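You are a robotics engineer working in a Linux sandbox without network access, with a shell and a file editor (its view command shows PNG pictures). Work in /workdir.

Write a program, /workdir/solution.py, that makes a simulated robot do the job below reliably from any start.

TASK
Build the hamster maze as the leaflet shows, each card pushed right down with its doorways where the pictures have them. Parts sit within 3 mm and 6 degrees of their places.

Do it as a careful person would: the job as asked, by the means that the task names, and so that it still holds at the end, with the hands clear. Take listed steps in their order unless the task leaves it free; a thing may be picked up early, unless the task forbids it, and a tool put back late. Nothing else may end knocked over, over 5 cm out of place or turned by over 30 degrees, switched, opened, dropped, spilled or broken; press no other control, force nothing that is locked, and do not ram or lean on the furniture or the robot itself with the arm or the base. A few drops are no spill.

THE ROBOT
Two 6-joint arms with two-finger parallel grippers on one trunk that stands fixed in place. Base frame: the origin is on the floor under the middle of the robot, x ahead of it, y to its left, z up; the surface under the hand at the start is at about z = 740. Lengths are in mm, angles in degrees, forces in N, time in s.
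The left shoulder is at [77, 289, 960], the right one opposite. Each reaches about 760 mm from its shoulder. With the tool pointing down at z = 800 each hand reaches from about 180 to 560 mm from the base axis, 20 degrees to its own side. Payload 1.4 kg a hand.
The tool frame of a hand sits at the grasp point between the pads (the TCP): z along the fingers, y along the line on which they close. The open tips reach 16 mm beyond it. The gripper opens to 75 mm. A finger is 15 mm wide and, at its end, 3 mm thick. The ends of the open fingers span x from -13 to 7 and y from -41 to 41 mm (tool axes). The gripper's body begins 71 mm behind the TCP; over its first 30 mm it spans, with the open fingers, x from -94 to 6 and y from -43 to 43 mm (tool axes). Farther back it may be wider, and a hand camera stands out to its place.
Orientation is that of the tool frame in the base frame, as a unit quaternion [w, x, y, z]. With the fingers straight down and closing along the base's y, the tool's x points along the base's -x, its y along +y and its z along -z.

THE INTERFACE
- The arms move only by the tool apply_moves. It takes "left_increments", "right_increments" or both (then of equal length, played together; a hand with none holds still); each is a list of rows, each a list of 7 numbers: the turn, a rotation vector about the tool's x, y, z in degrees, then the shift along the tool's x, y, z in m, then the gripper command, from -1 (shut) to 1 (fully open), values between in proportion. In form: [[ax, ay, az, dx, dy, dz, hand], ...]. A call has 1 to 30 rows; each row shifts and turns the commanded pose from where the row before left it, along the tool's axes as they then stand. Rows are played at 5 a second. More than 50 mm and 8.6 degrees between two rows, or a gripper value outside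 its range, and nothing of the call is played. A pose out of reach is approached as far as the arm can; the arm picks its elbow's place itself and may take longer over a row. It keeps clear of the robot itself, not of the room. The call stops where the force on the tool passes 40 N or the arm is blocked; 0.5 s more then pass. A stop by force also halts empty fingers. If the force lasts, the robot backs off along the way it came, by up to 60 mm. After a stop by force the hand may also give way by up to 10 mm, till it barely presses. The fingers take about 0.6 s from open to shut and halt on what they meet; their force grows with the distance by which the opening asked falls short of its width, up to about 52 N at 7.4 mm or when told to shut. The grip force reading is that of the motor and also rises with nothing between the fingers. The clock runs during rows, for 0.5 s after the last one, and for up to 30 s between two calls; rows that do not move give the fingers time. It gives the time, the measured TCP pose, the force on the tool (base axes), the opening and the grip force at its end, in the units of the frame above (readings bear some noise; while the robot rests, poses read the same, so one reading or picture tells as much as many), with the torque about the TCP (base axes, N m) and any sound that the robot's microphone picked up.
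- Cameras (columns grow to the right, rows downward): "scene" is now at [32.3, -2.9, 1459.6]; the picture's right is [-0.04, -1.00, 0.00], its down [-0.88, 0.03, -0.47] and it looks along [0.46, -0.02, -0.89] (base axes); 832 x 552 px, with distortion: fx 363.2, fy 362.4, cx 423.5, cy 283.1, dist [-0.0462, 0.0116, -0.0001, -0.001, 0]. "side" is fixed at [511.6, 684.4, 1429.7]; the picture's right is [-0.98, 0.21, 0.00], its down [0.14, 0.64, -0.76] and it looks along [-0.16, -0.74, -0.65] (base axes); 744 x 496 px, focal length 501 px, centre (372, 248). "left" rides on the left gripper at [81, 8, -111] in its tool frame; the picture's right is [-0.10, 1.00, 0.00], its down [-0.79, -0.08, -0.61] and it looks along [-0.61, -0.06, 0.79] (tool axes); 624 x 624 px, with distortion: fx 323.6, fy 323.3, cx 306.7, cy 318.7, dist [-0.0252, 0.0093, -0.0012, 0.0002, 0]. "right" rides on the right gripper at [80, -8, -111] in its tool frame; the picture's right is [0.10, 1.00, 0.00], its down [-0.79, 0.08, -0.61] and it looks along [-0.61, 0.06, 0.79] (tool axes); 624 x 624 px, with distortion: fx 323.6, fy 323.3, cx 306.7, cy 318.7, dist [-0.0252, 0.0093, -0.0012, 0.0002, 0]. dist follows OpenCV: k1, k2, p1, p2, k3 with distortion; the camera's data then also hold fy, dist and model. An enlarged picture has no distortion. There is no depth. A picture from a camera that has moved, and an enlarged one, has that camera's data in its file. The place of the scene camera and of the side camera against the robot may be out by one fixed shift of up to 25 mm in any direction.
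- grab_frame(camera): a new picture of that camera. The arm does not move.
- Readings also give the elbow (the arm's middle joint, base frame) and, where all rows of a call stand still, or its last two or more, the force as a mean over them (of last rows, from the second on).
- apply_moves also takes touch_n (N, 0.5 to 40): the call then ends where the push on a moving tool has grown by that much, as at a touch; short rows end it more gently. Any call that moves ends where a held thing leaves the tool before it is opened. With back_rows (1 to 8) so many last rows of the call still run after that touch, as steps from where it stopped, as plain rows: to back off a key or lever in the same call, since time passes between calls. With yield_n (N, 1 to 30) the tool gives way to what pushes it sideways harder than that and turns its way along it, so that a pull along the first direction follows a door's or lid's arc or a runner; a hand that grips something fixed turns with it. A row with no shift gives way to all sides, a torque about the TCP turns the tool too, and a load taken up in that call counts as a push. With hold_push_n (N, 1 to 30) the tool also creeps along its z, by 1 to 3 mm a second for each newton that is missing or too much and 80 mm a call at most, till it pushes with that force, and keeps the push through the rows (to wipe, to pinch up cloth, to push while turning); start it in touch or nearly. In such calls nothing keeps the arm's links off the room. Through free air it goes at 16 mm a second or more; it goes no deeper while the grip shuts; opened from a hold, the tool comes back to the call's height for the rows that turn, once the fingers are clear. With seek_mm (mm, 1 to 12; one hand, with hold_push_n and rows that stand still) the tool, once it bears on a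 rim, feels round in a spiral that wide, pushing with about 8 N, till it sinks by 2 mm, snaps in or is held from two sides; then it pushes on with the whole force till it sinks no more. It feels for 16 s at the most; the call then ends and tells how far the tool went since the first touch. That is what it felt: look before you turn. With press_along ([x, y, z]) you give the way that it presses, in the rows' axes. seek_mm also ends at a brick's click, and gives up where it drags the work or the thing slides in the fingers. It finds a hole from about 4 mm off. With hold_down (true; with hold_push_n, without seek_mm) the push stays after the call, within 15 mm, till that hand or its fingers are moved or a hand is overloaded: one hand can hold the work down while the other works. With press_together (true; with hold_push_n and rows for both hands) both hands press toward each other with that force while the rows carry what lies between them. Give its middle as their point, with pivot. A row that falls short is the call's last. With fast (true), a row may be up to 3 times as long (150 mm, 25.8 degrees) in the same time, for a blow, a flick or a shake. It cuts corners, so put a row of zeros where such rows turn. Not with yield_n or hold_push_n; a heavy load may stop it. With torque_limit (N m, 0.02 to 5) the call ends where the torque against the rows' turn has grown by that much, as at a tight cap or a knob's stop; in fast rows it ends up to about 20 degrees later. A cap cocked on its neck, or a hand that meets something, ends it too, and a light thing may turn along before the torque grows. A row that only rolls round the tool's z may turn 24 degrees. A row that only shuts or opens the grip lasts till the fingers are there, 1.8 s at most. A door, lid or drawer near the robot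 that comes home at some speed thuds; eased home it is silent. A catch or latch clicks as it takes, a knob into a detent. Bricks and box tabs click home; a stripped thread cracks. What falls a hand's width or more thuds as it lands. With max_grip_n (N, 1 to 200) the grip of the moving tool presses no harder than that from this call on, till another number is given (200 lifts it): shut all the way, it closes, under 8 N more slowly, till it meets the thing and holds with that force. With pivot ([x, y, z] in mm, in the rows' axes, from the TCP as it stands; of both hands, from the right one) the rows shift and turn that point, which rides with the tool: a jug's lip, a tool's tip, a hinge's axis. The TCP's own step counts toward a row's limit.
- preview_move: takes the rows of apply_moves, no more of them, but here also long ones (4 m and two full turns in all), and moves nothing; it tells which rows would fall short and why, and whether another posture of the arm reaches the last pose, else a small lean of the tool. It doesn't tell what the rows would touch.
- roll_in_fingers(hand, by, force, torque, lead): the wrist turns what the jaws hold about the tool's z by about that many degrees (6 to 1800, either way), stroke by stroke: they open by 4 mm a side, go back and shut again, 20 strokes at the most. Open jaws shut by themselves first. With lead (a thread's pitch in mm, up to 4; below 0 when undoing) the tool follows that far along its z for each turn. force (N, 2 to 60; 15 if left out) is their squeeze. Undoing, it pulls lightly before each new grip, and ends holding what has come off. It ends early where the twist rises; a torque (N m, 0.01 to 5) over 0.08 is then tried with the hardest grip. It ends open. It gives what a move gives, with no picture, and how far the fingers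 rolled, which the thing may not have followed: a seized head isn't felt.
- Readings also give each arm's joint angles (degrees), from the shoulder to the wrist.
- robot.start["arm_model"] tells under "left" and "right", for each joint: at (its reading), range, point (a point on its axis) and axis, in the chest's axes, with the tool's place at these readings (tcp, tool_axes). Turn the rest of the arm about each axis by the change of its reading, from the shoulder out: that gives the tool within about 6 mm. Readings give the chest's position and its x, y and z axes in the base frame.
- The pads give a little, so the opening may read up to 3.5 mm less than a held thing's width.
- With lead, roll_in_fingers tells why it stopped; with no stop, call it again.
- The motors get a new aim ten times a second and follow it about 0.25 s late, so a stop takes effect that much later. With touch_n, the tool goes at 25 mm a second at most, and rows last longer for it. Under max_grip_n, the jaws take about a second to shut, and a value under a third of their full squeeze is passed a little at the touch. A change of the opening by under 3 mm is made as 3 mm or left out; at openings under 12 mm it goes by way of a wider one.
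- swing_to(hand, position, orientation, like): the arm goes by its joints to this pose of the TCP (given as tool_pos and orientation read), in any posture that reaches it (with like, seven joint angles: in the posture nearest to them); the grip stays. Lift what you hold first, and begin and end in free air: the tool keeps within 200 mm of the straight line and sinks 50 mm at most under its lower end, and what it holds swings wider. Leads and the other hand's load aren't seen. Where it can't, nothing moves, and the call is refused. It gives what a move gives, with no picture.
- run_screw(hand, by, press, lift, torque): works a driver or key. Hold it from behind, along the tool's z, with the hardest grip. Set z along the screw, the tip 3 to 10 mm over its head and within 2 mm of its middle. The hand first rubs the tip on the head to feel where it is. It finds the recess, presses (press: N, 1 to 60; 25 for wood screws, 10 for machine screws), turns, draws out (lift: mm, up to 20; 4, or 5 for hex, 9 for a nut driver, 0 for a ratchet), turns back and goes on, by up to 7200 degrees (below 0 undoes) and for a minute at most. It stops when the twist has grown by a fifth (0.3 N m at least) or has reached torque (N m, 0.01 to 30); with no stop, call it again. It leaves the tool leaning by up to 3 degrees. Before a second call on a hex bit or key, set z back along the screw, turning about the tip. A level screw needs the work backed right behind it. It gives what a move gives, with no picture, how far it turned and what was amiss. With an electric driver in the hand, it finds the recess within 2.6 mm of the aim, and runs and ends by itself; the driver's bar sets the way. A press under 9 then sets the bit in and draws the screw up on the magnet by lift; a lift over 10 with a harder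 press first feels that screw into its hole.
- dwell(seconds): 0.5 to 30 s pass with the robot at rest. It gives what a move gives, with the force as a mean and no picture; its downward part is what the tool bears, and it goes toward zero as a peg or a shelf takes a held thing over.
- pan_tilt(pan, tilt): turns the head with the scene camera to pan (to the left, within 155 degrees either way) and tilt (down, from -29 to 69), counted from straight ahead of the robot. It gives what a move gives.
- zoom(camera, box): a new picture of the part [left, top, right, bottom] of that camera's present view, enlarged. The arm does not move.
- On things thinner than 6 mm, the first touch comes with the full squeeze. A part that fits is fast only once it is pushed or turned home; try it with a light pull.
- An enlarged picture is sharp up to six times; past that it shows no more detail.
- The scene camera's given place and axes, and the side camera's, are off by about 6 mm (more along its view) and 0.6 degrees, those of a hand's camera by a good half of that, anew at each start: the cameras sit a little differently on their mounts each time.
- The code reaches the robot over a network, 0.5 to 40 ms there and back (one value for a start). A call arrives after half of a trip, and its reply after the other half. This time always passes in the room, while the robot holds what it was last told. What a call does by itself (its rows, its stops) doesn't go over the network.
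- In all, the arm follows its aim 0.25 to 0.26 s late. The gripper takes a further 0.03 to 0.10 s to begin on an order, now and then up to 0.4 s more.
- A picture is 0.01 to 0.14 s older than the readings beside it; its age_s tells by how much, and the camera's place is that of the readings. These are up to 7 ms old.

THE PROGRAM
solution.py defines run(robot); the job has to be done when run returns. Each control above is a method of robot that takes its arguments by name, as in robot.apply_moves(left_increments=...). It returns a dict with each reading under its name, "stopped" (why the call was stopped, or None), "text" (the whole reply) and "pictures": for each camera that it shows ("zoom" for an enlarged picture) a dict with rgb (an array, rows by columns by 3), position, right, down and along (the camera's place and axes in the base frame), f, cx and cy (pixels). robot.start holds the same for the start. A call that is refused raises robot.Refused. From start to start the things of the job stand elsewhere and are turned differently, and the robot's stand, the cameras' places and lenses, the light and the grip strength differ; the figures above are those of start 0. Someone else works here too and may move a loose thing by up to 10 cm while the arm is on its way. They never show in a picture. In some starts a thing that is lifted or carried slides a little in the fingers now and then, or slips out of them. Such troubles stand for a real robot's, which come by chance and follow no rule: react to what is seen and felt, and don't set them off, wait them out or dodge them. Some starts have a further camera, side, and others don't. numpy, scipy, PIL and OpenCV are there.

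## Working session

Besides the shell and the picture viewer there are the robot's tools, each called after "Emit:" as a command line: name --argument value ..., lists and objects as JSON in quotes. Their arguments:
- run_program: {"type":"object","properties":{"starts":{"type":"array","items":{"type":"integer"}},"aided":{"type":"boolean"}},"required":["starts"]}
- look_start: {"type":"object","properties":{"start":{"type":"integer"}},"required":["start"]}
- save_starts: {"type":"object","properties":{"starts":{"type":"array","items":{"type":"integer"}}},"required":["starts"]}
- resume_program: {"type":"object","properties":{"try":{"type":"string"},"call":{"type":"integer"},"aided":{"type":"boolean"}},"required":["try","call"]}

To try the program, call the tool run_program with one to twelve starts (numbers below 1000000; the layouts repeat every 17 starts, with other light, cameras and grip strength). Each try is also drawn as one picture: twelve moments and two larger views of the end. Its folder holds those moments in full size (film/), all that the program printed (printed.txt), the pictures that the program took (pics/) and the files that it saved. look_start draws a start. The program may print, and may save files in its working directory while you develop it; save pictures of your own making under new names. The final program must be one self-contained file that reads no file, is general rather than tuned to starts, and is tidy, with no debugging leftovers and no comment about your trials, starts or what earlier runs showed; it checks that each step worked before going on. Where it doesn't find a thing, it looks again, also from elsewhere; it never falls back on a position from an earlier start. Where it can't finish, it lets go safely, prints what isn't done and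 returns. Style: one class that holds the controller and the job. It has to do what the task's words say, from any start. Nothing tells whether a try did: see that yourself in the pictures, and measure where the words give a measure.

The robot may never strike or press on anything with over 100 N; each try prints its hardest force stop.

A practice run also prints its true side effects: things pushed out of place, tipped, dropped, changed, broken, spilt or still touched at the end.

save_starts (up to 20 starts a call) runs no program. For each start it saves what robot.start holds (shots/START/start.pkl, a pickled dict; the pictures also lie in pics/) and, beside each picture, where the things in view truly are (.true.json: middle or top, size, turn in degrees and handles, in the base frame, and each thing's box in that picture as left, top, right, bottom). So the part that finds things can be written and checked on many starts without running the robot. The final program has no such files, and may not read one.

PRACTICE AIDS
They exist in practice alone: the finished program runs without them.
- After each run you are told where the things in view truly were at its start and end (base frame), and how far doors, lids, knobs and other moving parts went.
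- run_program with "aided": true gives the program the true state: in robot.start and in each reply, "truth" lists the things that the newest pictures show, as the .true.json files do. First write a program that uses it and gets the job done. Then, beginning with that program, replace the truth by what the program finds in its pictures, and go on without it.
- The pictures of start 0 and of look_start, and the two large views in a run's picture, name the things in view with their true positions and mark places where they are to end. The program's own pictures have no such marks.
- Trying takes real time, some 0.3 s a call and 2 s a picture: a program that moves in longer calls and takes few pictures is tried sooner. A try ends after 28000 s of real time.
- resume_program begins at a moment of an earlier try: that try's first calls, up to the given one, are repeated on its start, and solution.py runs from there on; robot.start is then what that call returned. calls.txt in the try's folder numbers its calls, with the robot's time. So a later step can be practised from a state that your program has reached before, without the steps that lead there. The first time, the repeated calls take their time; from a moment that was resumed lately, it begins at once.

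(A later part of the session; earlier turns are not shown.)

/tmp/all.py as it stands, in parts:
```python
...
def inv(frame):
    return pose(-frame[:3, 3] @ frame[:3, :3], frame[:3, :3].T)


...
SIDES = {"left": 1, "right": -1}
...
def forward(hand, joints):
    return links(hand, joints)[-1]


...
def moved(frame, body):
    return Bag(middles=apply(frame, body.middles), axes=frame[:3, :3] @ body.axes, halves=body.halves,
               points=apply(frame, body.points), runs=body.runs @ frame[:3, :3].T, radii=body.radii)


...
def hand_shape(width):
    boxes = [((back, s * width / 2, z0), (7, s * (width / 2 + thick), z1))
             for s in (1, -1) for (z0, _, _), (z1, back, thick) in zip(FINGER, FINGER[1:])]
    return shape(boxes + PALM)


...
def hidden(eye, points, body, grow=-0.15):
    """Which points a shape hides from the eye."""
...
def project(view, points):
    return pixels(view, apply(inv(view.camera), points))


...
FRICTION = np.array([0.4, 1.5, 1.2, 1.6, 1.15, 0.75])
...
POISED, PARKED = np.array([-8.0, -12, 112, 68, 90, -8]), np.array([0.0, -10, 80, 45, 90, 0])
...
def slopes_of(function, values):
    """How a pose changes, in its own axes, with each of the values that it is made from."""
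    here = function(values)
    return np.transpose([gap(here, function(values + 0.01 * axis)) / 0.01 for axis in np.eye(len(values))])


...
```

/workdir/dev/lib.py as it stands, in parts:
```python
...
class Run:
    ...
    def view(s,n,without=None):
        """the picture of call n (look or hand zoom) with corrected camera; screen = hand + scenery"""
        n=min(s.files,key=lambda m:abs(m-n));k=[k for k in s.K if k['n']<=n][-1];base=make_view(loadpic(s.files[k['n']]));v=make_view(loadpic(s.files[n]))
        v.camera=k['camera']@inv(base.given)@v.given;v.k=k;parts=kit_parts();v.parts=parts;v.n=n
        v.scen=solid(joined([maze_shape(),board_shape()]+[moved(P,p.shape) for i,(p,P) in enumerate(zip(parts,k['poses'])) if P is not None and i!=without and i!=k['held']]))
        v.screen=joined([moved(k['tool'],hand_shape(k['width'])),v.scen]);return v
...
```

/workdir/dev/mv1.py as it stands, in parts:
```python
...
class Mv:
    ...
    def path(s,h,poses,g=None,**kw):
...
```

```bash
cd /workdir; ./S 1 150 | awk '$1>=141 && $1<=203' | grep "held 0\|held 1\|hover"; ./S 1 150 | awk '$1>=325' | grep -v "standing\|held 0\|held 1" | head -70; python3 dev/v.py 1 151 171 194
```

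```text
 141 held 0.79 50 [0.06 0.15 0.11] slid 0.83 50 [0.51 -0.85 -1.] 4.12 
 143 held 0.82 52 [0.03 0.01 -0.02] slid 0.8 47 [0.01 -0.16 -0.48] 1.72 
 143 hover [-0.87 0.83 64.86 -0.87 1.01 65.18]
 149 held 0.78 49 [-0. 0.05 -0.] slid 0.79 50 [-0.11 -0.27 -0.81] 2.97 
 149 hover [1.13 0.55 58.4 1.14 -0.25 59.09]
 151 held 0.78 49 [-0. 0.08 0.09] slid 0.79 50 [0.15 -0.34 -0.63] 2.39 
 151 hover [0.41 -0.96 58.51 0.43 -1.97 58.73]
 158 held 0.81 47 [-0.01 0. -0.03] slid 0.83 48 [-0.04 -0.03 -0.74] 2.43 
 161 held 0.75 41 [-0.09 0.1 -0.13] slid 0.86 46 [-0.3 0.09 -2.21] 7.12 
 164 held 0.76 42 [0.01 0.04 -0.02] slid 0.85 46 [0.04 0.1 -1.73] 5.45 
 167 held 0.74 41 [0. -0.02 -0.01] slid 0.83 45 [0.02 0.21 -1.63] 5.0 
 171 held 0.65 41 [0.07 -0.07 0.05] slid 0.75 47 [0.42 0.19 -1.13] 3.29 
 171 hover [0.53 0.86 64.79 0.55 -0.25 65.23]
 173 held 0.74 47 [0.02 -0.02 -0.04] slid 0.81 52 [0.27 0.11 -1.54] 4.77 
 176 held 0.72 45 [-0.01 0.04 -0.03] slid 0.78 48 [0.28 -0.21 -2.11] 7.0 
 179 held 0.73 46 [0.01 0.07 0.08] slid 0.81 51 [0.89 0.79 0.54] 3.72 
 182 held 0.71 45 [-0.04 0.05 0.09] slid 0.79 50 [0.58 0.53 -0.38] 2.88 
 187 held 0.72 46 [-0.01 -0.03 0.06] slid 0.72 46 [0.31 0.37 -0.98] 2.8 
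 187 hover [0.38 2.71 67.98 0.36 3.38 68.31]
 189 held 0.64 41 [0.01 -0.02 -0.03] slid 0.81 51 [0.49 0.78 0.] 2.76 SLID
 189 hover [-0.58 1.68 60.05 -0.57 1.3 59.26]
 194 held 0.79 50 [0.01 0.01 -0.] slid 0.77 49 [-0.22 -0.25 -0.8] 2.97 
 194 hover [0.13 -0.79 58.37 0.11 -0.12 57.31]
 203 held 0.91 10 [0.01 -0. 0.] slid 0.91 10 [0.74 -0.21 -0.72] 2.32 
 325 down 31.1 [0.27 0.85 31.4 0.29 -0.24 31.99]
 326 down 19.7 [0. 0.3 19.66 0.01 -0.39 20.37]
 327 down 8.0 [-0.85 0.55 6.06 -0.85 0.51 5.12]
 328 down -6 [-0.5 -0.02 0.04 -0.52 0.66 -0.93]
 329 TRUE held orange maze card [0. -61. 34.] minus est [-0.24 0.88 0.07] yaw 0.0 tilt 0 foot 6.0
 329 stuck? [0.14 -0.15 0.26 0.13 0.27 -0.41]
 329 ATTEMPTS orange card 1
 334 TRUE orange maze card [0. -62. 34.] yaw 0.0 tilt 0 foot 6.0
 334 inspect right 0.77 118 [0.13 0.04 0.08 0.15 -0.1 -0.01] [0.25 0.36 0.51 0.41 0.27 0.19]
 341 pressed [2.18 -0.12 54.63]
 344 inspect right 0.8 122 [0. 0.09 0.2 0.2 -0.08 -0.01] [0.23 0.36 0.51 0.36 0.27 0.19]
 344 placed 1 0.33
 344 PICK green gate right 3.9 width 4 gape 22 (0, 0, 0) [0. 0.42 -0.91] [75. -350.86 78.92]
 357 at grasp [-1.13 0.23 -1.1 0.29 1.72 -0.06]
 358 width 3.0
 361 TRUE held green start gate [76. -346. 75.] minus est [-0.39 -0.68 0.13] yaw -90.0 tilt 1 foot 37.0
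 361 PLACE 1.8 [-98.5 93. 6.] [0. 0. 1.] True
 364 TRUE held green start gate [-98. 95. 124.] minus est [1.28 1.35 1.54] yaw -91.0 tilt 1 foot 86.0
 366 TRUE held green start gate [-98. 96. 109.] minus est [1.37 0.51 0.35] yaw -90.0 tilt 0 foot 71.0
 366 hover [-2.78 1.18 64.83 -2.82 1.62 64.47]
 372 TRUE held green start gate [-100. 91. 107.] minus est [1.34 -0.36 1.37] yaw -89.0 tilt 1 foot 68.0
 372 hover [1.89 -1.25 61.49 1.81 -0.36 61.77]
 378 TRUE held green start gate [-99. 92. 107.] minus est [1.76 0.74 1.01] yaw -90.0 tilt 1 foot 69.0
 378 hover [1.81 -0.46 61.96 1.81 -0.44 62.02]
 380 down 44 [-3.67 3.98 54.78 -3.68 4.13 54.16]
 381 TRUE held green start gate [-94. 97. 100.] minus est [0.55 0.7 0.78] yaw -90.0 tilt 1 foot 62.0
 381 stuck? [-3.92 4.3 55.59 -3.93 4.39 54.86]
 382 slide [-0.85 0.53 0.] [-5.77 2. 56.27 -5.78 2. 55.13]
 383 down 43.7 [-8.05 3.66 55.46 -8.08 3.82 54.14]
 384 TRUE yellow maze card [31. 1. 34.] yaw -90.0 tilt 0 foot 6.0
 384 TRUE orange maze card [0. -61. 34.] yaw 0.0 tilt 0 foot 6.0
 384 TRUE held green start gate [-94. 100. 100.] minus est [1.38 -0.31 0.98] yaw -90.0 tilt 1 foot 62.0
 384 stuck? [-8.46 3.42 55.76 -8.49 3.57 54.33]
 385 slide [-0.97 0.23 0.] [-7.04 4.26 56.12 -7.09 4.61 54.7]
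 386 down 43.4 [-8.46 5.66 55.23 -8.51 6.03 53.99]
 387 TRUE held green start gate [-92. 100. 100.] minus est [1.22 -0.75 1.34] yaw -90.0 tilt 1 foot 62.0
 387 stuck? [-8.89 5.74 55.39 -8.93 5.96 53.98]
 388 slide [-0.94 0.35 0.] [-7.14 7.38 56.05 -7.15 7.22 54.76]
 389 down 43.4 [-6.33 3.86 55.29 -6.39 4.29 54.]
 390 TRUE held green start gate [-93. 98. 100.] minus est [0.98 -0.33 1.2] yaw -90.0 tilt 1 foot 62.0
 390 stuck? [-6.39 4.56 55.49 -6.44 4.87 54.15]
 391 slide [-0.92 0.38 0.] [-5.33 7.81 56.38 -5.33 7.48 55.1]
 395 TRUE blue maze card [-31. 0. 34.] yaw -90.0 tilt 0 foot 6.0
 395 TRUE held green start gate [-98. 94. 112.] minus est [1.37 -0.66 1.64] yaw -90.0 tilt 2 foot 73.0
 395 hover [-1.65 1.72 66.33 -1.64 1.61 66.4]
 399 TRUE held green start gate [-99. 92. 103.] minus est [1.39 -0.74 1.08] yaw -90.0 tilt 2 foot 64.0
 399 hover [0.39 -0.07 57.85 0.39 -0.03 57.99]
 400 down 44 [0.18 -0.43 45.25 0.15 -0.06 45.29]
 401 down 33.3 [-2.15 -0.45 33. -2.15 -0.49 32.67]
 402 down 20.8 [-1.61 0.25 22.37 -1.65 0.72 22.17]
 403 down 10.3 [-2.05 0.26 12.91 -2.05 0.15 12.46]
 404 down 0.7 [-1.68 0.53 3.8 -1.71 0.82 3.66]
 405 down -6 [-1.81 0.38 -0.86 -1.81 0.34 -1.15]
 406 TRUE held green start gate [-97. 94. 44.] minus est [1.06 -0.81 0.15] yaw -90.0 tilt 1 foot 6.0
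 406 stuck? [-2.07 0.51 0.01 -2.08 0.6 -0.32]
 406 ATTEMPTS green gate 2
 413 TRUE green start gate [-97. 93. 44.] yaw -90.0 tilt 0 foot 6.0
 413 inspect left 0.88 40 [-0.12 0.47 5.15 0.35 -0.14 -0.02] [0.54 0.27 1.72 0.21 1.02 0.19]
 425 pressed [0.58 -0.26 74.11]
 428 inspect left 0.93 42 [-0.52 0.71 2.66 0.21 0.4 -0.01] [0.56 0.25 1.77 0.22 1.06 0.18]
 434 pressed [-5.9 -0.18 73.95]
 437 inspect left 0.93 42 [-0.23 0.49 5.03 0.31 0.16 -0.01] [0.61 0.27 1.91 0.22 1.13 0.19]
 443 pressed [-2.44 -0.06 74.22]
 446 inspect left 0.98 43 [-0.5 0.72 2.83 0.22 0.26 -0.01] [0.56 0.25 1.85 0.22 1.05 0.19]
 446 placed False 2.94
 446 PICK green gate left 1.5 width 4 gape 22 (0, 0, 0) [0. -0.08 -1.] [-98.06 93.56 84.85]
 459 at grasp [-0.34 -0.27 1.14 -0.76 0.69 0.36]
 460 width 3.0
 461 TRUE blue maze card [-31. 1. 34.] yaw -90.0 tilt 0 foot 6.0
 461 TRUE green start gate [-98. 94. 44.] yaw -91.0 tilt 1 foot 6.0
```

View /tmp/a.png

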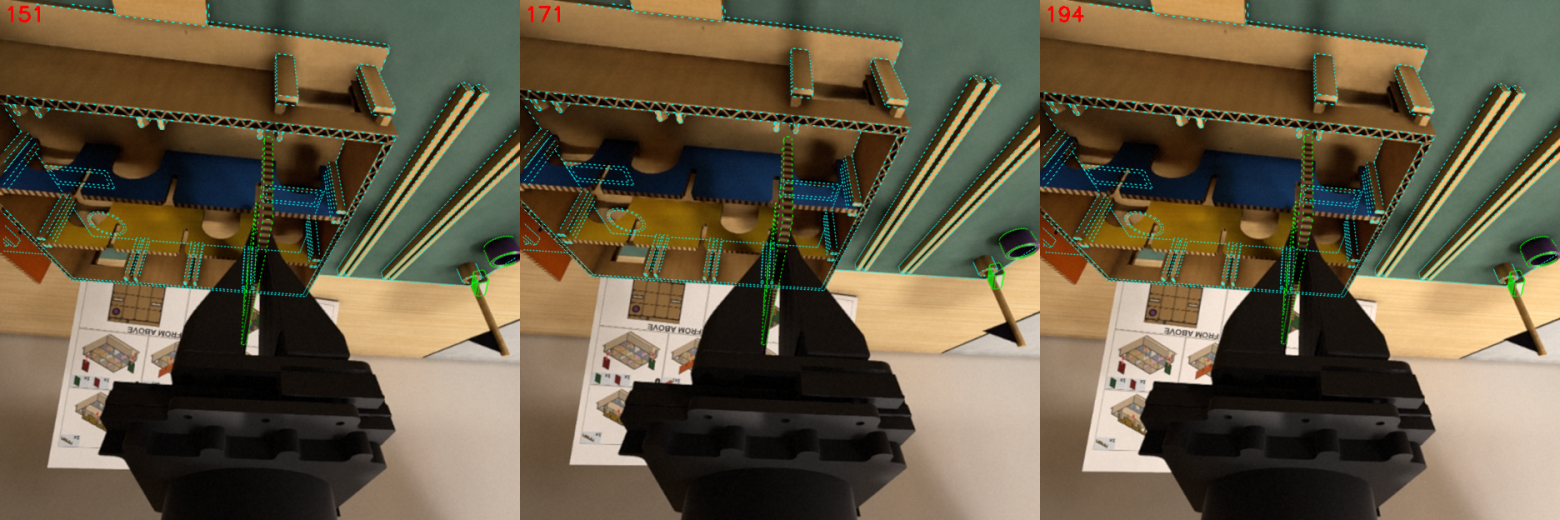

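```bash
cd /workdir; ./S 2 125 | grep -v "standing\|held 0\|held 1" | awk '$1<330' | grep -v "TRUE held\|slide\|stuck" | cut -c1-110 | head -120; ./S 1 | tail -5
```

```text
 17 PICK blue card left 2.0 width 4 gape 22 (0, 0, 0) [0.34 0. -0.94] [10.47 190. 49.38]
 24 at grasp [-0.51 0.23 0.02 -0.05 0.01 -0.06]
 25 width 3.4
 28 PLACE 1.3 [-31. 0. 6.] [0. 0. 1.] True
 32 hover [0.05 1.71 65.15 0.07 0.49 65.64]
 36 hover [0.36 -0.35 56.82 0.35 0.49 56.24]
 37 down 44 [0.35 -0.01 41.72 0.36 -0.28 42.13]
 38 down 29.9 [0.63 0.64 31.48 0.63 0.44 32.14]
 39 down 19.8 [0.44 0.61 20.74 0.44 0.47 21.12]
 40 down 8.9 [0.3 0.4 9.15 0.3 0.52 8.93]
 41 down -3.0 [0.12 0.17 1.34 0.12 0.23 1.7]
 42 down -6 [0.24 0.35 0.88 0.23 0.42 1.56]
 43 ATTEMPTS blue card 1
 48 TRUE blue maze card [-31. 1. 34.] yaw -90.0 tilt 0 foot 6.0
 48 inspect left 0.96 236 [-0.78 0.36 -0.2 0.15 -0.01 0.01] [0.1 0.16 0.21 0.19 0.12 0.11]
 56 pressed [1.5 1.49 53.98]
 59 inspect left 0.95 240 [-0.8 0.38 -0.22 0.1 -0.03 0.] [0.1 0.16 0.21 0.18 0.12 0.11]
 59 placed 1 -0.15
 59 PICK yellow card left 4.2 width 4 gape 22 (0, 0, 0) [0.42 0. -0.91] [-5.86 252. 48.92]
 68 at grasp [-0.43 -0.11 1.02 0.28 0.15 0.4]
 69 width 3.4
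 72 PLACE 2.8 [31. 0. 6.] [0. 0. 1.] True
 77 hover [0.75 -1.86 58.57 0.74 -1.43 57.94]
 79 hover [-0.26 0.41 59.09 -0.25 -0.1 59.08]
 80 down 44 [-0.07 0.36 46.15 -0.06 -0.15 46.76]
 81 down 34.5 [-0.37 -0.94 34.82 -0.4 0.3 34.36]
 82 down 22.6 [-0.35 0.51 26.14 -0.35 -0.06 25.7]
 83 down 13.9 [0.84 0.6 16.39 0.85 -0.1 17.25]
 84 down 4.8 [0.88 -1.14 6.88 0.84 0.83 8.45]
 85 down -4.3 [0.45 0.42 -0.48 0.46 -0.61 0.19]
 86 ATTEMPTS yellow card 1
 91 TRUE yellow maze card [31. 0. 34.] yaw -90.0 tilt 0 foot 6.0
 91 inspect left 0.94 211 [0.24 0.33 -0.1 -0.01 -0.04 -0.02] [0.1 0.18 0.17 0.4 0.09 0.13]
 102 pressed [3.17 0.35 53.48]
 105 TRUE striped hurdle [-158. 231. 5.] yaw 16.0 tilt 45 foot -18.0
 105 inspect left 0.94 204 [0.32 0.32 -0.05 0. -0.06 -0.01] [0.11 0.18 0.17 0.41 0.09 0.13]
 105 placed 1 0.08
 105 PICK pink card right 5.2 width 4 gape 22 (0, 0, 0) [0.42 0. -0.91] [-26.86 -232. 50.92]
 116 at grasp [0.78 0.02 -1.04 0.17 0.1 -0.14]
 117 width 3.4
 118 TRUE pink maze card [35. -231. 28.] yaw 0.0 tilt 0 foot 0.0
 120 PLACE 2.1 [0. 62. 6.] [0. 0. 1.] True
 126 hover [-1.04 -1.01 59.3 -1.02 -1.91 58.85]
 128 hover [-0.03 -0.38 59.38 -0.02 -0.74 59.53]
 129 down 44 [-0.45 -0.81 52.78 -0.45 -0.66 53.27]
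 130 TRUE blue maze card [-31. 0. 34.] yaw -90.0 tilt 0 foot 6.0
 132 down 42.0 [1.03 0.9 45. 1.03 0.71 46.44]
 133 down 33.7 [1.1 0.93 37.89 1.1 0.74 39.28]
 134 down 26.6 [1.52 1.14 30.58 1.52 0.95 32.01]
 135 down 19.3 [1.83 1.32 28.95 1.82 1.12 30.79]
 138 down 15.2 [3.04 0.83 25.09 3.06 -1.13 27.74]
 139 TRUE blue maze card [-31. 0. 34.] yaw -90.0 tilt 1 foot 6.0
 141 down 13.7 [2.87 0.88 22.24 2.87 -0.67 25.24]
 142 TRUE blue maze card [-31. 0. 34.] yaw -90.0 tilt 0 foot 6.0
 151 TRUE blue maze card [-38. 0. 64.] yaw -89.0 tilt 2 foot 35.0
 151 TRUE yellow maze card [24. 2. 62.] yaw -89.0 tilt 2 foot 32.0
 151 TRUE maze base [-7. 1. 59.] yaw -89.0 tilt 2 foot 22.0
 151 hover [-9.47 -1.31 53.82 -9.48 -1.8 50.76]
 157 TRUE blue maze card [-33. 1. 67.] yaw -89.0 tilt 2 foot 36.0
 157 TRUE yellow maze card [29. 2. 65.] yaw -89.0 tilt 2 foot 34.0
 157 TRUE maze base [-2. 2. 62.] yaw -89.0 tilt 2 foot 24.0
 157 hover [-1.77 0.23 57.94 -1.78 0.42 56.98]
 160 TRUE blue maze card [-31. 0. 67.] yaw -89.0 tilt 2 foot 36.0
 160 TRUE yellow maze card [31. 1. 66.] yaw -89.0 tilt 2 foot 34.0
 160 TRUE maze base [0. 1. 62.] yaw -89.0 tilt 2 foot 25.0
 160 hover [0.26 -0.04 59.62 0.25 0.5 59.07]
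 161 down 44 [-3.26 0.45 39.9 -3.27 0.08 37.32]
 162 down 26.6 [-3.07 -0.22 33.31 -3.08 -0.13 32.45]
 163 TRUE blue maze card [-34. 1. 42.] yaw -89.0 tilt 2 foot 11.0
 163 TRUE yellow maze card [28. 1. 41.] yaw -89.0 tilt 2 foot 10.0
 163 TRUE maze base [-3. 1. 39.] yaw -89.0 tilt 2 foot 1.0
 165 down 18.9 [1.05 1.1 27.06 1.03 1.8 28.28]
 166 TRUE blue maze card [-32. 2. 44.] yaw -90.0 tilt 3 foot 14.0
 166 TRUE yellow maze card [30. 2. 41.] yaw -90.0 tilt 3 foot 10.0
 166 TRUE maze base [-2. 2. 40.] yaw -90.0 tilt 3 foot 0.0
 168 down 15.8 [0.98 2.42 26.58 0.99 1.7 27.94]
 169 TRUE striped hurdle [-158. 231. 5.] yaw 16.0 tilt 44 foot -18.0
 169 TRUE blue maze card [-33. 2. 44.] yaw -90.0 tilt 3 foot 13.0
 169 TRUE yellow maze card [29. 2. 41.] yaw -90.0 tilt 3 foot 10.0
 169 TRUE maze base [-2. 2. 39.] yaw -90.0 tilt 3 foot 0.0
 171 down 15.7 [1.25 2.38 26.21 1.27 1.24 27.75]
 172 TRUE blue maze card [-33. 3. 43.] yaw -90.0 tilt 3 foot 12.0
 172 TRUE yellow maze card [29. 3. 41.] yaw -90.0 tilt 3 foot 10.0
 172 TRUE maze base [-2. 3. 39.] yaw -90.0 tilt 3 foot 0.0
 179 TRUE striped hurdle [-158. 231. 4.] yaw 16.0 tilt 44 foot -18.0
 179 TRUE striped hurdle [68. 383. 9.] yaw -129.0 tilt 0 foot 0.0
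 179 TRUE blue maze card [-34. 0. 61.] yaw -89.0 tilt 0 foot 32.0
 179 TRUE yellow maze card [28. 0. 62.] yaw -89.0 tilt 1 foot 33.0
 179 TRUE maze base [-2. 0. 58.] yaw -89.0 tilt 0 foot 26.0
 179 hover [-0.6 -1.01 57.12 -0.61 -0.72 56.14]
 180 down 44 [-4.71 -1.66 40.16 -4.76 -1.03 36.99]
 181 down 26.6 [-2.81 -2.86 35.18 -2.8 -3.56 34.71]
 182 TRUE blue maze card [-38. 0. 43.] yaw -89.0 tilt 2 foot 12.0
 182 TRUE yellow maze card [24. 1. 41.] yaw -89.0 tilt 2 foot 11.0
 182 TRUE maze base [-7. 0. 39.] yaw -89.0 tilt 2 foot 3.0
 184 down 21.7 [-1.02 1.08 32.59 -1.03 1.77 32.99]
 185 TRUE blue maze card [-34. 1. 43.] yaw -90.0 tilt 3 foot 12.0
 185 TRUE yellow maze card [28. 2. 41.] yaw -90.0 tilt 3 foot 10.0
 185 TRUE maze base [-3. 1. 39.] yaw -90.0 tilt 3 foot 0.0
 187 down 20.5 [0.66 1.24 30.78 0.65 1.62 31.47]
 188 TRUE blue maze card [-32. 2. 45.] yaw -90.0 tilt 4 foot 14.0
 188 TRUE yellow maze card [29. 2. 41.] yaw -90.0 tilt 4 foot 11.0
 188 TRUE maze base [-2. 2. 40.] yaw -90.0 tilt 3 foot 0.0
 190 down 19.2 [0.26 3.38 30.16 0.29 1.61 31.65]
 191 TRUE blue maze card [-34. 3. 44.] yaw -91.0 tilt 3 foot 13.0
 191 TRUE yellow maze card [28. 2. 41.] yaw -91.0 tilt 3 foot 10.0
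 191 TRUE maze base [-4. 3. 40.] yaw -91.0 tilt 3 foot 0.0
 196 TRUE blue maze card [-34. 3. 42.] yaw -90.0 tilt 2 foot 11.0
 196 TRUE yellow maze card [27. 6. 40.] yaw -89.0 tilt 2 foot 9.0
 196 TRUE maze base [-4. 4. 38.] yaw -90.0 tilt 2 foot 0.0
 199 hover [2.18 1.04 20.2 2.18 0.61 21.12]
 205 TRUE striped hurdle [-158. 231. 4.] yaw 16.0 tilt 43 foot -18.0
 205 hover [2.75 0.45 19.32 2.74 0.67 20.81]
 211 hover [2.71 0.72 19.17 2.71 0.48 20.49]
 217 down -1.5 [8.23 2.21 10.97 8.14 1.3 17.03]
 218 TRUE striped hurdle [-159. 231. 4.] yaw 15.0 tilt 43 foot -18.0
 220 down -1.5 [7.87 2.8 10.96 7.77 2.28 17.1]
 223 down -1.5 [6.18 1.99 10.34 6.1 2.64 15.4]
 226 down -1.5 [8.32 1.54 10.56 8.22 1.24 16.82]
 232 hover [-0.62 -0.35 18.39 -0.61 -0.71 18.12]
 463 SETBACK there is no free way for the left hand
 463 PLACE 1.0 [-98.5 93. 6.] [0. 0. 1.] True
 463 SETBACK there is no free way for the left hand
 463 PLACE 1.0 [-98.5 93. 6.] [0. 0. 1.] True
 463 SETBACK there is no free way for the left hand
```

```bash
cd /workdir; grep -n STIFFNESS src/*.py; cat > dev/t40.py <<'EOF'
exec(open('/workdir/dev/lib.py').read())
A=[];B=[]
for r in('runs/020_start1','runs/020_start2'):
    R=Run(r)
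    for t in R.T:
        h=t['hand'];q=t['end'];T=forward(h,q);J=slopes_of(lambda j:forward(h,j),q)  # tool axes, mm/deg, deg/deg
        J=np.vstack([T[:3,:3]@J[:3]/1000*180/np.pi,T[:3,:3]@J[3:]])
        M=np.linalg.inv(J.T)[:3]*(t['aim']-q)
        A.append(M);B.append(-np.array(t['F']))
A=np.vstack(A);B=np.concatenate(B);k=np.linalg.lstsq(A,B,rcond=None)[0];print(k,np.std(A@k-B),np.std(B))
R=Run('runs/020_start2')
for t in R.T:
    if 127<=t['n']<=144 or 36<=t['n']<=42 or 80<=t['n']<=85: print(t['n'],'move',t['goal']-t['start'],'short',t['goal']-t['end'],'lag',t['aim']-t['end'],t['F'])
EOF
python3 dev/t40.py
```

```text
src/d_arm.py:5:STIFFNESS = np.array([1.0, 1.0, 1.0, 0.12, 0.12, 0.12])
[ 0.46  0.57  0.38  0.16 -0.03  0.09] 2.177209683072174 3.944577389444658
37 move [-0.01  0.1   2.73 -3.03 -0.02 -0.2 ] short [-0.05  0.04 -0.69  0.76 -0.02  0.  ] lag [ 0.52  1.67  0.1  -0.81  0.95 -0.61] [2.0, 0.0, 3.1]
38 move [-0.04  0.81  1.35 -1.98 -0.01  0.02] short [-0.04  0.25 -0.02  0.05 -0.01  0.02] lag [ 0.13  1.87  0.77 -1.53  0.84 -0.4 ] [-0.1, -0.3, 2.8]
39 move [-0.02  0.84  1.3  -1.87 -0.01  0.03] short [-0.02  0.12  0.03  0.02 -0.01  0.03] lag [-0.05  1.74  0.83 -1.55  0.78 -0.14] [-0.4, 0.2, 3.5]
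40 move [-0.01  0.84  1.32 -1.99 -0.02  0.03] short [-0.01 -0.21  0.41 -0.27 -0.02 -0.02] lag [-0.11  1.41  1.2  -1.84  0.6   0.06] [-0.2, -0.1, 2.1]
41 move [ 0.01  0.67  1.67 -2.41 -0.01 -0.02] short [ 0.01  0.47  0.22 -0.53 -0.01 -0.02] lag [-0.03  2.09  1.01 -2.1   0.52 -0.09] [-3.4, 2.5, 4.8]
42 move [ 0.01  0.71  0.51 -1.07 -0.01 -0.01] short [ 0.01  0.79  0.28 -0.78 -0.01 -0.01] lag [ 0.03  2.41  1.07 -2.35  0.47 -0.16] [-3.7, 1.2, 4.8]
80 move [ 0.08 -0.11  3.65 -3.73  0.15  0.16] short [ 0.08  0.04  0.28 -0.38  0.15  0.17] lag [ 0.09 -0.88  1.47 -2.27  0.21  0.61] [6.8, -1.8, 1.3]
81 move [ 0.07  0.4   1.97 -2.34  0.15  0.18] short [-0.03  0.21 -0.35  0.22 -0.17 -0.3 ] lag [ 0.6   1.48  0.83 -1.67  1.17  1.14] [0.9, -0.1, 3.3]
82 move [-0.03  0.67  1.52 -2.11 -0.17 -0.32] short [-0.03  0.31  0.21 -0.43 -0.17  0.14] lag [ 0.32  1.57  1.39 -2.31 -0.38 -0.95] [0.4, -0.1, 4.5]
83 move [-0.03  0.72  1.43 -2.07 -0.17  0.16] short [-0.03  0.25  0.16 -0.22  0.13  0.15] lag [ 0.09  1.51  1.34 -2.1  -1.1   0.5 ] [0.8, -0.9, 3.4]
84 move [-0.01  0.75  1.32 -1.88  0.13  0.14] short [-0.01  0.72 -0.8   0.61  0.13 -0.56] lag [-0.03  1.98  0.39 -1.27  0.08  0.88] [0.6, -0.5, 3.6]
85 move [-0.01  1.29  0.25 -1.01  0.13 -0.56] short [-0.01  0.41  0.17 -0.47  0.13  0.21] lag [-0.08  1.67  1.35 -2.36  1.27 -0.87] [0.9, -1.0, 4.1]
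127 move [ 0.    0.    0.   -0.35  0.   -0.25] short [ 0.03  0.   -0.08  0.05  0.   -0.04] lag [-0.38 -0.42  0.54 -1.37 -0.27 -0.81] [3.4, 4.1, 1.3]
129 move [-0.06  0.22  3.12 -3.6  -0.3  -0.13] short [-0.06  0.54  1.03 -1.58 -0.26  0.06] lag [-0.24  1.86  1.81 -2.96 -1.32 -0.48] [1.5, 2.2, 6.7]
131 move [-0.23  0.96 -1.84  0.89 -0.23 -0.35] short [-0.23  0.61 -1.14  0.42 -0.23 -0.25] lag [-0.62  2.09 -1.13  0.44 -1.35 -0.99] [-9.3, -10.0, -0.2]
132 move [-0.04  0.45  1.93 -2.49 -0.18 -0.06] short [-0.04  0.44 -0.15  0.15 -0.18 -0.06] lag [-0.29  1.76  0.63 -1.24 -1.26 -0.66] [0.1, 0.5, 3.3]
133 move [-0.03  0.81  1.1  -1.42 -0.19 -0.05] short [-0.03  0.44  0.12 -0.11 -0.19 -0.05] lag [-0.28  1.77  0.9  -1.49 -1.27 -0.65] [0.2, 0.8, 3.5]
134 move [-0.03  0.8   1.12 -1.46 -0.19 -0.04] short [-0.03  0.37  0.21 -0.09 -0.19 -0.04] lag [-0.28  1.69  0.99 -1.48 -1.27 -0.64] [0.7, 0.5, 3.8]
135 move [-0.    0.78  1.16 -1.45 -0.18 -0.02] short [-0.    0.82  0.7  -0.86 -0.18 -0.02] lag [-0.25  2.14  1.48 -2.25 -1.26 -0.62] [-0.1, 2.6, 7.4]
137 move [ 0.27 -0.24  0.1   0.78 -0.36  0.02] short [ 0.26 -0.18 -0.73  1.76 -0.57 -0.33] lag [ 0.89 -1.22  0.73 -0.57 -0.58  0.95] [7.8, 8.7, 2.2]
138 move [ 0.04  1.03  0.49 -0.8  -0.64 -0.54] short [ 0.04  0.84  0.64 -0.88 -0.64 -0.48] lag [ 0.65  2.16  1.43 -2.26 -1.72 -1.06] [0.7, 0.8, 5.4]
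140 move [ 0.18 -0.15 -0.15  1.01 -0.62 -0.28] short [ 0.27  0.01 -0.52  1.39 -0.62 -0.28] lag [ 0.9  -1.02  0.92 -0.92 -0.65  1.01] [3.7, 3.3, 1.2]
141 move [ 0.07  1.11  0.34 -0.67 -0.66 -0.49] short [-0.02  0.9   0.2  -0.38 -0.66 -0.38] lag [ 0.59  2.22  0.98 -1.76 -1.74 -0.97] [0.5, 0.7, 5.6]
143 move [ 0.16 -0.05 -0.38  1.24 -0.64 -0.22] short [ 0.14  0.13 -0.64  1.45 -0.64 -0.29] lag [ 0.77 -0.88  0.78 -0.86 -0.7   1.  ] [4.5, 2.8, 0.6]
144 move [-0.18 -1.16 -8.97 10.93 -0.78 -0.62] short [ 0.19 -0.92 -1.35  0.23  1.71 -0.18] lag [-0.21 -2.22 -2.2   1.26  0.58 -0.93] [-2.3, -4.4, -7.1]
```

```bash
cd /workdir; for r in 017_start0 017_start1 018_start0 019_start1 019_start6; do echo == $r; awk '/PICK blue/{exit} {print}' runs/$r/log.txt | sed 's/  */ /g; s/\[ /[/g; s/ \]/]/g' | grep "PICK\|hover\|down \|slide\|stuck\|ATTEMPTS\|placed" | grep -v "set down" | cut -c1-70 | awk '{ if ($2=="PICK") printf "\n%s %s|", $3, $4; else if ($2=="ATTEMPTS"||$2=="placed") printf " %s %s|", $2, $NF; else printf " %s", substr($2,1,2) }'; echo; done; sed 's/  */ /g; s/\[ /[/g; s/ \]/]/g' runs/019_start6/log.txt | awk '/PICK blue/{exit} {print}' | grep "PICK\|hover\|down \|slide\|stuck\|ATTEMPTS" | cut -c1-90
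```

```text
== 017_start0

purple cup| ho ho do st ATTEMPTS 1| placed 0.8|
right hurdle|
right hurdle| ho ho ho do st ATTEMPTS 1| placed 0.23|
left hurdle|
left hurdle|
left hurdle| ho ho ho do st sl do st sl do st sl do st sl ho do st sl do st sl do st sl do st sl ho ho ho do st sl do st sl do st sl do st sl ho ho do st sl do st sl do st sl do st sl ho do st sl do st sl do st sl do st sl ho ho ho do st sl do st sl do st sl do st sl ATTEMPTS 6| placed 18.1|
left hurdle|
left hurdle|
left hurdle|
left hurdle| ho ho ho do st ATTEMPTS 1| placed 0.59|
== 017_start1

purple cup| ho do st ATTEMPTS 1| placed 0.14|
right hurdle|
right hurdle|
right hurdle|
== 018_start0

== 019_start1

purple cup| ho ho do st ATTEMPTS 1| placed 1.3|
right hurdle| ho ho do st sl do st ATTEMPTS 1| placed 0.17|
left hurdle| ho ho ho do st ATTEMPTS 1| placed 0.25|
== 019_start6

purple cup| ho do st ATTEMPTS 1| placed 1.41|
right hurdle|
right hurdle|
right hurdle| ho ho ho do st ATTEMPTS 1| placed 0.99|
left hurdle| ho do st ATTEMPTS 1| placed 0.84|
 21 PICK purple cup left 12.5 width 30.5 gape 22 (0, 12, 0) [0.62 -0.02 -0.79] [-185.67 35
 49 hover [1.4 0.7 14.87 1.4 0.7 14.87]
 50 down -6 [2.98 0.39 0.07 2.98 0.39 0.07]
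 51 stuck? [1.34 0.55 0.25 1.34 0.55 0.25]
 51 ATTEMPTS purple cup 1
 62 PICK right hurdle left 3.9 width 12 gape 22 (0, 0, 0) [0.19 -0.28 -0.94] [-25.16 325.2
 72 PICK right hurdle left 4.2 width 12 gape 22 (0, 0, 0) [0.17 -0.29 -0.94] [-105.56 344.
 96 set down [1.73 0.54 -0.2 0.23 -0.33 -0.17] -0.2
 107 PICK right hurdle left 3.8 width 12 gape 22 (0, 0, 0) [0.33 0.09 -0.94] [-10.35 333.0
 129 hover [1.88 4.24 14.72 1.9 4.11 15.22]
 135 hover [1.61 2.86 5.13 1.76 2.15 5.42]
 140 hover [-0.1 -0.53 4.64 -0.12 -0.46 4.65]
 141 down -6 [-0.02 0.45 -1.81 -0.04 0.55 -1.49]
 142 stuck? [0.23 0.57 -0.67 0.22 0.63 -0.32]
 142 ATTEMPTS right hurdle 1
 154 PICK left hurdle left 6.0 width 12 gape 22 (0, 0, 0) [0.16 -0.07 -0.98] [17.39 381.83
 181 hover [0.13 -0.04 9.74 0.05 0.32 9.69]
 182 down -6 [-0.25 -0.4 0.7 -0.2 -0.65 0.68]
 183 stuck? [-0.39 -0.47 1.06 -0.33 -0.74 0.97]
 183 ATTEMPTS left hurdle 1awk: fatal: cannot open file `runs/018_start0/log.txt' for reading: No such file or directory
```

```bash
cd /workdir; cat > dev/t41.py <<'EOF'
exec(open('/workdir/dev/lib.py').read())
R=Run('runs/020_start1');M={k['hand']:k['mount'] for k in R.K}
v=R.view(R.K[0]['n'])
for J in (PARKED,POISED,np.array([0.,-10,80,45,60,0]),np.array([0.,-10,90,60,90,0]),np.array([0.,-10,90,60,70,0]),np.array([0.,-10,90,60,110,0])):
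  for h in SIDES:
    T=forward(h,J);C=T@M[h];print(J,h,'tool',T[:3,3],T[:3,2],'cam',C[:3,3],C[:3,2]);v.camera=C
    print('    ',[ (project(v,np.array([x,y,840.])).round().tolist(), bool(hidden(C[:3,3],np.array([[x,y,840.]]),moved(T,hand_shape(75)))[0])) for x,y in ((280,-100),(373,60),(610,-100),(520,220),(280,220))])
EOF
python3 dev/t41.py
```

```text
[  0. -10.  80.  45.  90.   0.] left tool [ 443.05  300.   1218.73] [ 0.91  0.   -0.42] cam [ 302.24  307.47 1192.51] [ 0.98 -0.06  0.21]
     [([-598.0, -589.0], False), ([-598.0, -589.0], False), ([-316.0, -235.0], False), ([35.0, -385.0], False), ([-598.0, -589.0], False)]
[  0. -10.  80.  45.  90.   0.] right tool [ 443.05 -300.   1218.73] [ 0.91  0.   -0.42] cam [ 309.47 -308.97 1197.27] [0.97 0.05 0.22]
     [([1212.0, -590.0], False), ([1212.0, -590.0], False), ([651.0, -279.0], False), ([1212.0, -590.0], False), ([1212.0, -590.0], False)]
[ -8. -12. 112.  68.  90.  -8.] left tool [281.12 337.26 990.67] [ 0.21  0.03 -0.98] cam [ 175.61  341.61 1087.72] [ 0.76 -0.04 -0.65]
     [([-257.0, 222.0], False), ([33.0, 287.0], False), ([47.0, 405.0], False), ([229.0, 355.0], True), ([144.0, 178.0], False)]
[ -8. -12. 112.  68.  90.  -8.] right tool [ 281.12 -337.26  990.67] [ 0.21 -0.03 -0.98] cam [ 183.75 -343.21 1084.84] [ 0.76  0.03 -0.65]
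     [([632.0, 187.0], False), ([706.0, 295.0], False), ([448.0, 393.0], True), ([705.0, 382.0], False), ([988.0, 226.0], False)]
[  0. -10.  80.  45.  60.   0.] left tool [ 422.86  216.85 1228.15] [ 0.78 -0.5  -0.37] cam [ 299.59  281.59 1193.75] [ 0.85 -0.45  0.27]
     [([-598.0, -589.0], False), ([-392.0, -507.0], False), ([179.0, -138.0], False), ([591.0, -388.0], False), ([-598.0, -589.0], False)]
[  0. -10.  80.  45.  60.   0.] right tool [ 422.86 -216.85 1228.15] [ 0.78  0.5  -0.37] cam [ 306.94 -280.61 1198.45] [0.85 0.44 0.27]
     [([1212.0, -590.0], False), ([1204.0, -586.0], False), ([258.0, -286.0], False), ([617.0, -226.0], False), ([1212.0, -590.0], False)]
[  0. -10.  90.  60.  90.   0.] left tool [ 385.77  300.   1109.26] [ 0.64  0.   -0.77] cam [ 247.08  307.47 1145.  ] [ 0.97 -0.06 -0.22]
     [([-598.0, -589.0], False), ([-107.0, -85.0], False), ([20.0, 184.0], False), ([224.0, 99.0], False), ([-55.0, -402.0], False)]
[  0. -10.  90.  60.  90.   0.] right tool [ 385.77 -300.   1109.26] [ 0.64  0.   -0.77] cam [ 255.64 -308.97 1146.26] [ 0.97  0.05 -0.22]
     [([1212.0, -590.0], False), ([986.0, -121.0], False), ([460.0, 161.0], False), ([790.0, 134.0], False), ([1212.0, -590.0], False)]
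[  0. -10.  90.  60.  70.   0.] left tool [ 379.33  243.12 1116.94] [ 0.6  -0.34 -0.72] cam [ 246.79  290.   1145.34] [ 0.93 -0.33 -0.17]
     [([-190.0, -253.0], False), ([151.0, -72.0], False), ([182.0, 153.0], False), ([378.0, 80.0], False), ([319.0, -364.0], False)]
[  0. -10.  90.  60.  70.   0.] right tool [ 379.33 -243.12 1116.94] [ 0.6   0.34 -0.72] cam [ 255.51 -289.85 1146.42] [ 0.93  0.32 -0.17]
     [([597.0, -389.0], False), ([581.0, -55.0], False), ([317.0, 140.0], False), ([542.0, 106.0], False), ([937.0, -235.0], False)]
[  0. -10.  90.  60. 110.   0.] left tool [ 379.33  356.88 1116.94] [ 0.6   0.34 -0.72] cam [ 243.5   324.04 1149.26] [ 0.96  0.22 -0.2 ]
     [([-598.0, -589.0], False), ([-458.0, -218.0], False), ([-257.0, 243.0], False), ([55.0, 123.0], False), ([-598.0, -589.0], False)]
[  0. -10.  90.  60. 110.   0.] right tool [ 379.33 -356.88 1116.94] [ 0.6  -0.34 -0.72] cam [ 251.56 -327.   1151.12] [ 0.96 -0.22 -0.19]
     [([1212.0, -590.0], False), ([1111.0, -332.0], False), ([637.0, 198.0], False), ([989.0, 204.0], False), ([1212.0, -590.0], False)]
```

```bash
cd /workdir; cat > dev/t42.py <<'EOF'
exec(open('/workdir/dev/lib.py').read())
import os
rows=[]
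for r in sorted(glob.glob('/workdir/runs/0[12][0-9]_start*')):
    if not os.path.exists(r+'/log.pkl') or int(r.split('/')[-1][:3])<15: continue
    K,T=pickle.load(open(r+'/log.pkl','rb'))[:2];last={}
    for t in T:
        p=last.get(t['hand']);last[t['hand']]=t
        if p is None or not t['free'] or not p['free']: continue
        d=t['goal']-t['start'];pd=p['end']-p['start']
        if np.abs(d).max()>6: continue
        for j in range(6):
            if abs(d[j])>0.02:
                s=np.sign(d[j]);plag=(p['aim']-p['end'])[j]*s
                cat='same' if pd[j]*s>0.1 and plag>0.3*FRICTION[j] else 'loaded' if plag>0.5*FRICTION[j] else 'rev'
                rows.append((j,cat,abs(d[j]),(t['end']-t['goal'])[j]*s,(t['aim']-t['end'])[j]*s-plag,t['steps']))
for j in range(6):
  for cat in('same','loaded','rev'):
    o=''
    for lo,hi in((.02,.25),(.25,.7),(.7,7)):
        a=np.array([r[3:5] for r in rows if r[0]==j and r[1]==cat and lo<=r[2]<hi]).reshape(-1,2)
        o+=' | n=%3d over %5.2f±%.2f dlag %5.2f±%.2f'%(len(a),*( (a[:,0].mean(),a[:,0].std(),a[:,1].mean(),a[:,1].std()) if len(a) else (0,)*4))
    print(j,'%6s'%cat,o)
EOF
python3 dev/t42.py
```

```text
0   same  | n= 42 over  0.06±0.13 dlag -0.08±0.16 | n= 33 over  0.01±0.20 dlag -0.04±0.18 | n=  6 over -0.07±0.35 dlag  0.10±0.42
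0 loaded  | n=157 over  0.00±0.14 dlag  0.05±0.19 | n= 23 over -0.03±0.16 dlag  0.04±0.22 | n=  6 over -0.52±0.49 dlag -0.30±1.67
0    rev  | n=217 over -0.05±0.11 dlag  0.87±0.34 | n= 61 over -0.13±0.22 dlag  1.19±0.24 | n=  3 over  0.20±0.20 dlag  0.94±0.31
1   same  | n=  2 over -0.12±0.02 dlag -0.59±0.49 | n= 17 over -0.04±0.28 dlag  0.03±0.31 | n= 53 over -0.15±0.57 dlag -0.07±1.38
1 loaded  | n=  4 over -0.01±0.21 dlag -0.01±0.44 | n= 21 over -0.26±0.20 dlag  0.21±0.39 | n= 31 over -0.06±0.39 dlag  0.11±0.26
1    rev  | n=  6 over -0.04±0.07 dlag  1.54±1.25 | n= 42 over -0.22±0.19 dlag  2.91±0.44 | n= 42 over  0.01±0.46 dlag  2.81±1.07
2   same  | n=  1 over -0.20±0.00 dlag  0.13±0.00 | n=  4 over  0.18±0.32 dlag -0.31±0.22 | n= 47 over  0.03±0.45 dlag -0.11±0.51
2 loaded  | n=  1 over -0.51±0.00 dlag -1.86±0.00 | n=  4 over  0.07±0.74 dlag -0.47±0.89 | n= 15 over -0.23±0.43 dlag  0.32±0.74
2    rev  | n=  4 over -0.14±0.36 dlag  1.59±0.63 | n= 16 over  0.19±0.54 dlag  1.38±1.03 | n= 81 over  0.06±0.48 dlag  1.26±0.80
3   same  | n= 25 over  0.18±0.30 dlag -0.04±0.33 | n= 75 over  0.17±0.32 dlag -0.12±0.34 | n=104 over -0.17±0.89 dlag  0.18±0.89
3 loaded  | n= 19 over -0.00±0.28 dlag  0.07±0.27 | n= 46 over  0.16±1.15 dlag -0.12±1.17 | n= 22 over -0.27±1.33 dlag -0.86±4.73
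3    rev  | n= 49 over -0.17±0.22 dlag  1.58±0.53 | n=140 over -0.17±0.28 dlag  2.61±0.62 | n= 82 over -0.08±0.61 dlag  2.64±0.99
4   same  | n= 20 over  0.19±0.13 dlag -0.22±0.15 | n= 19 over  0.11±0.20 dlag -0.17±0.22 | n= 19 over -0.18±0.99 dlag -0.84±3.56
4 loaded  | n= 12 over  0.14±0.21 dlag  0.17±0.29 | n= 12 over -0.05±0.22 dlag  0.25±0.34 | n=  5 over -2.34±1.62 dlag  2.54±1.61
4    rev  | n= 52 over -0.16±0.09 dlag  1.38±0.57 | n= 63 over -0.04±0.24 dlag  2.43±0.43 | n= 28 over -0.19±0.40 dlag  2.85±0.50
5   same  | n= 51 over  0.25±0.23 dlag -0.23±0.27 | n= 55 over  0.26±0.25 dlag -0.26±0.29 | n= 30 over  0.10±0.34 dlag -0.03±0.45
5 loaded  | n= 50 over  0.12±0.23 dlag  0.17±0.35 | n= 40 over -0.01±0.27 dlag  0.16±0.60 | n=  1 over  0.18±0.00 dlag -0.18±0.00
5    rev  | n=153 over -0.08±0.18 dlag  1.28±0.46 | n=166 over  0.05±0.27 dlag  1.92±0.44 | n= 45 over -0.12±0.26 dlag  2.12±0.45
```

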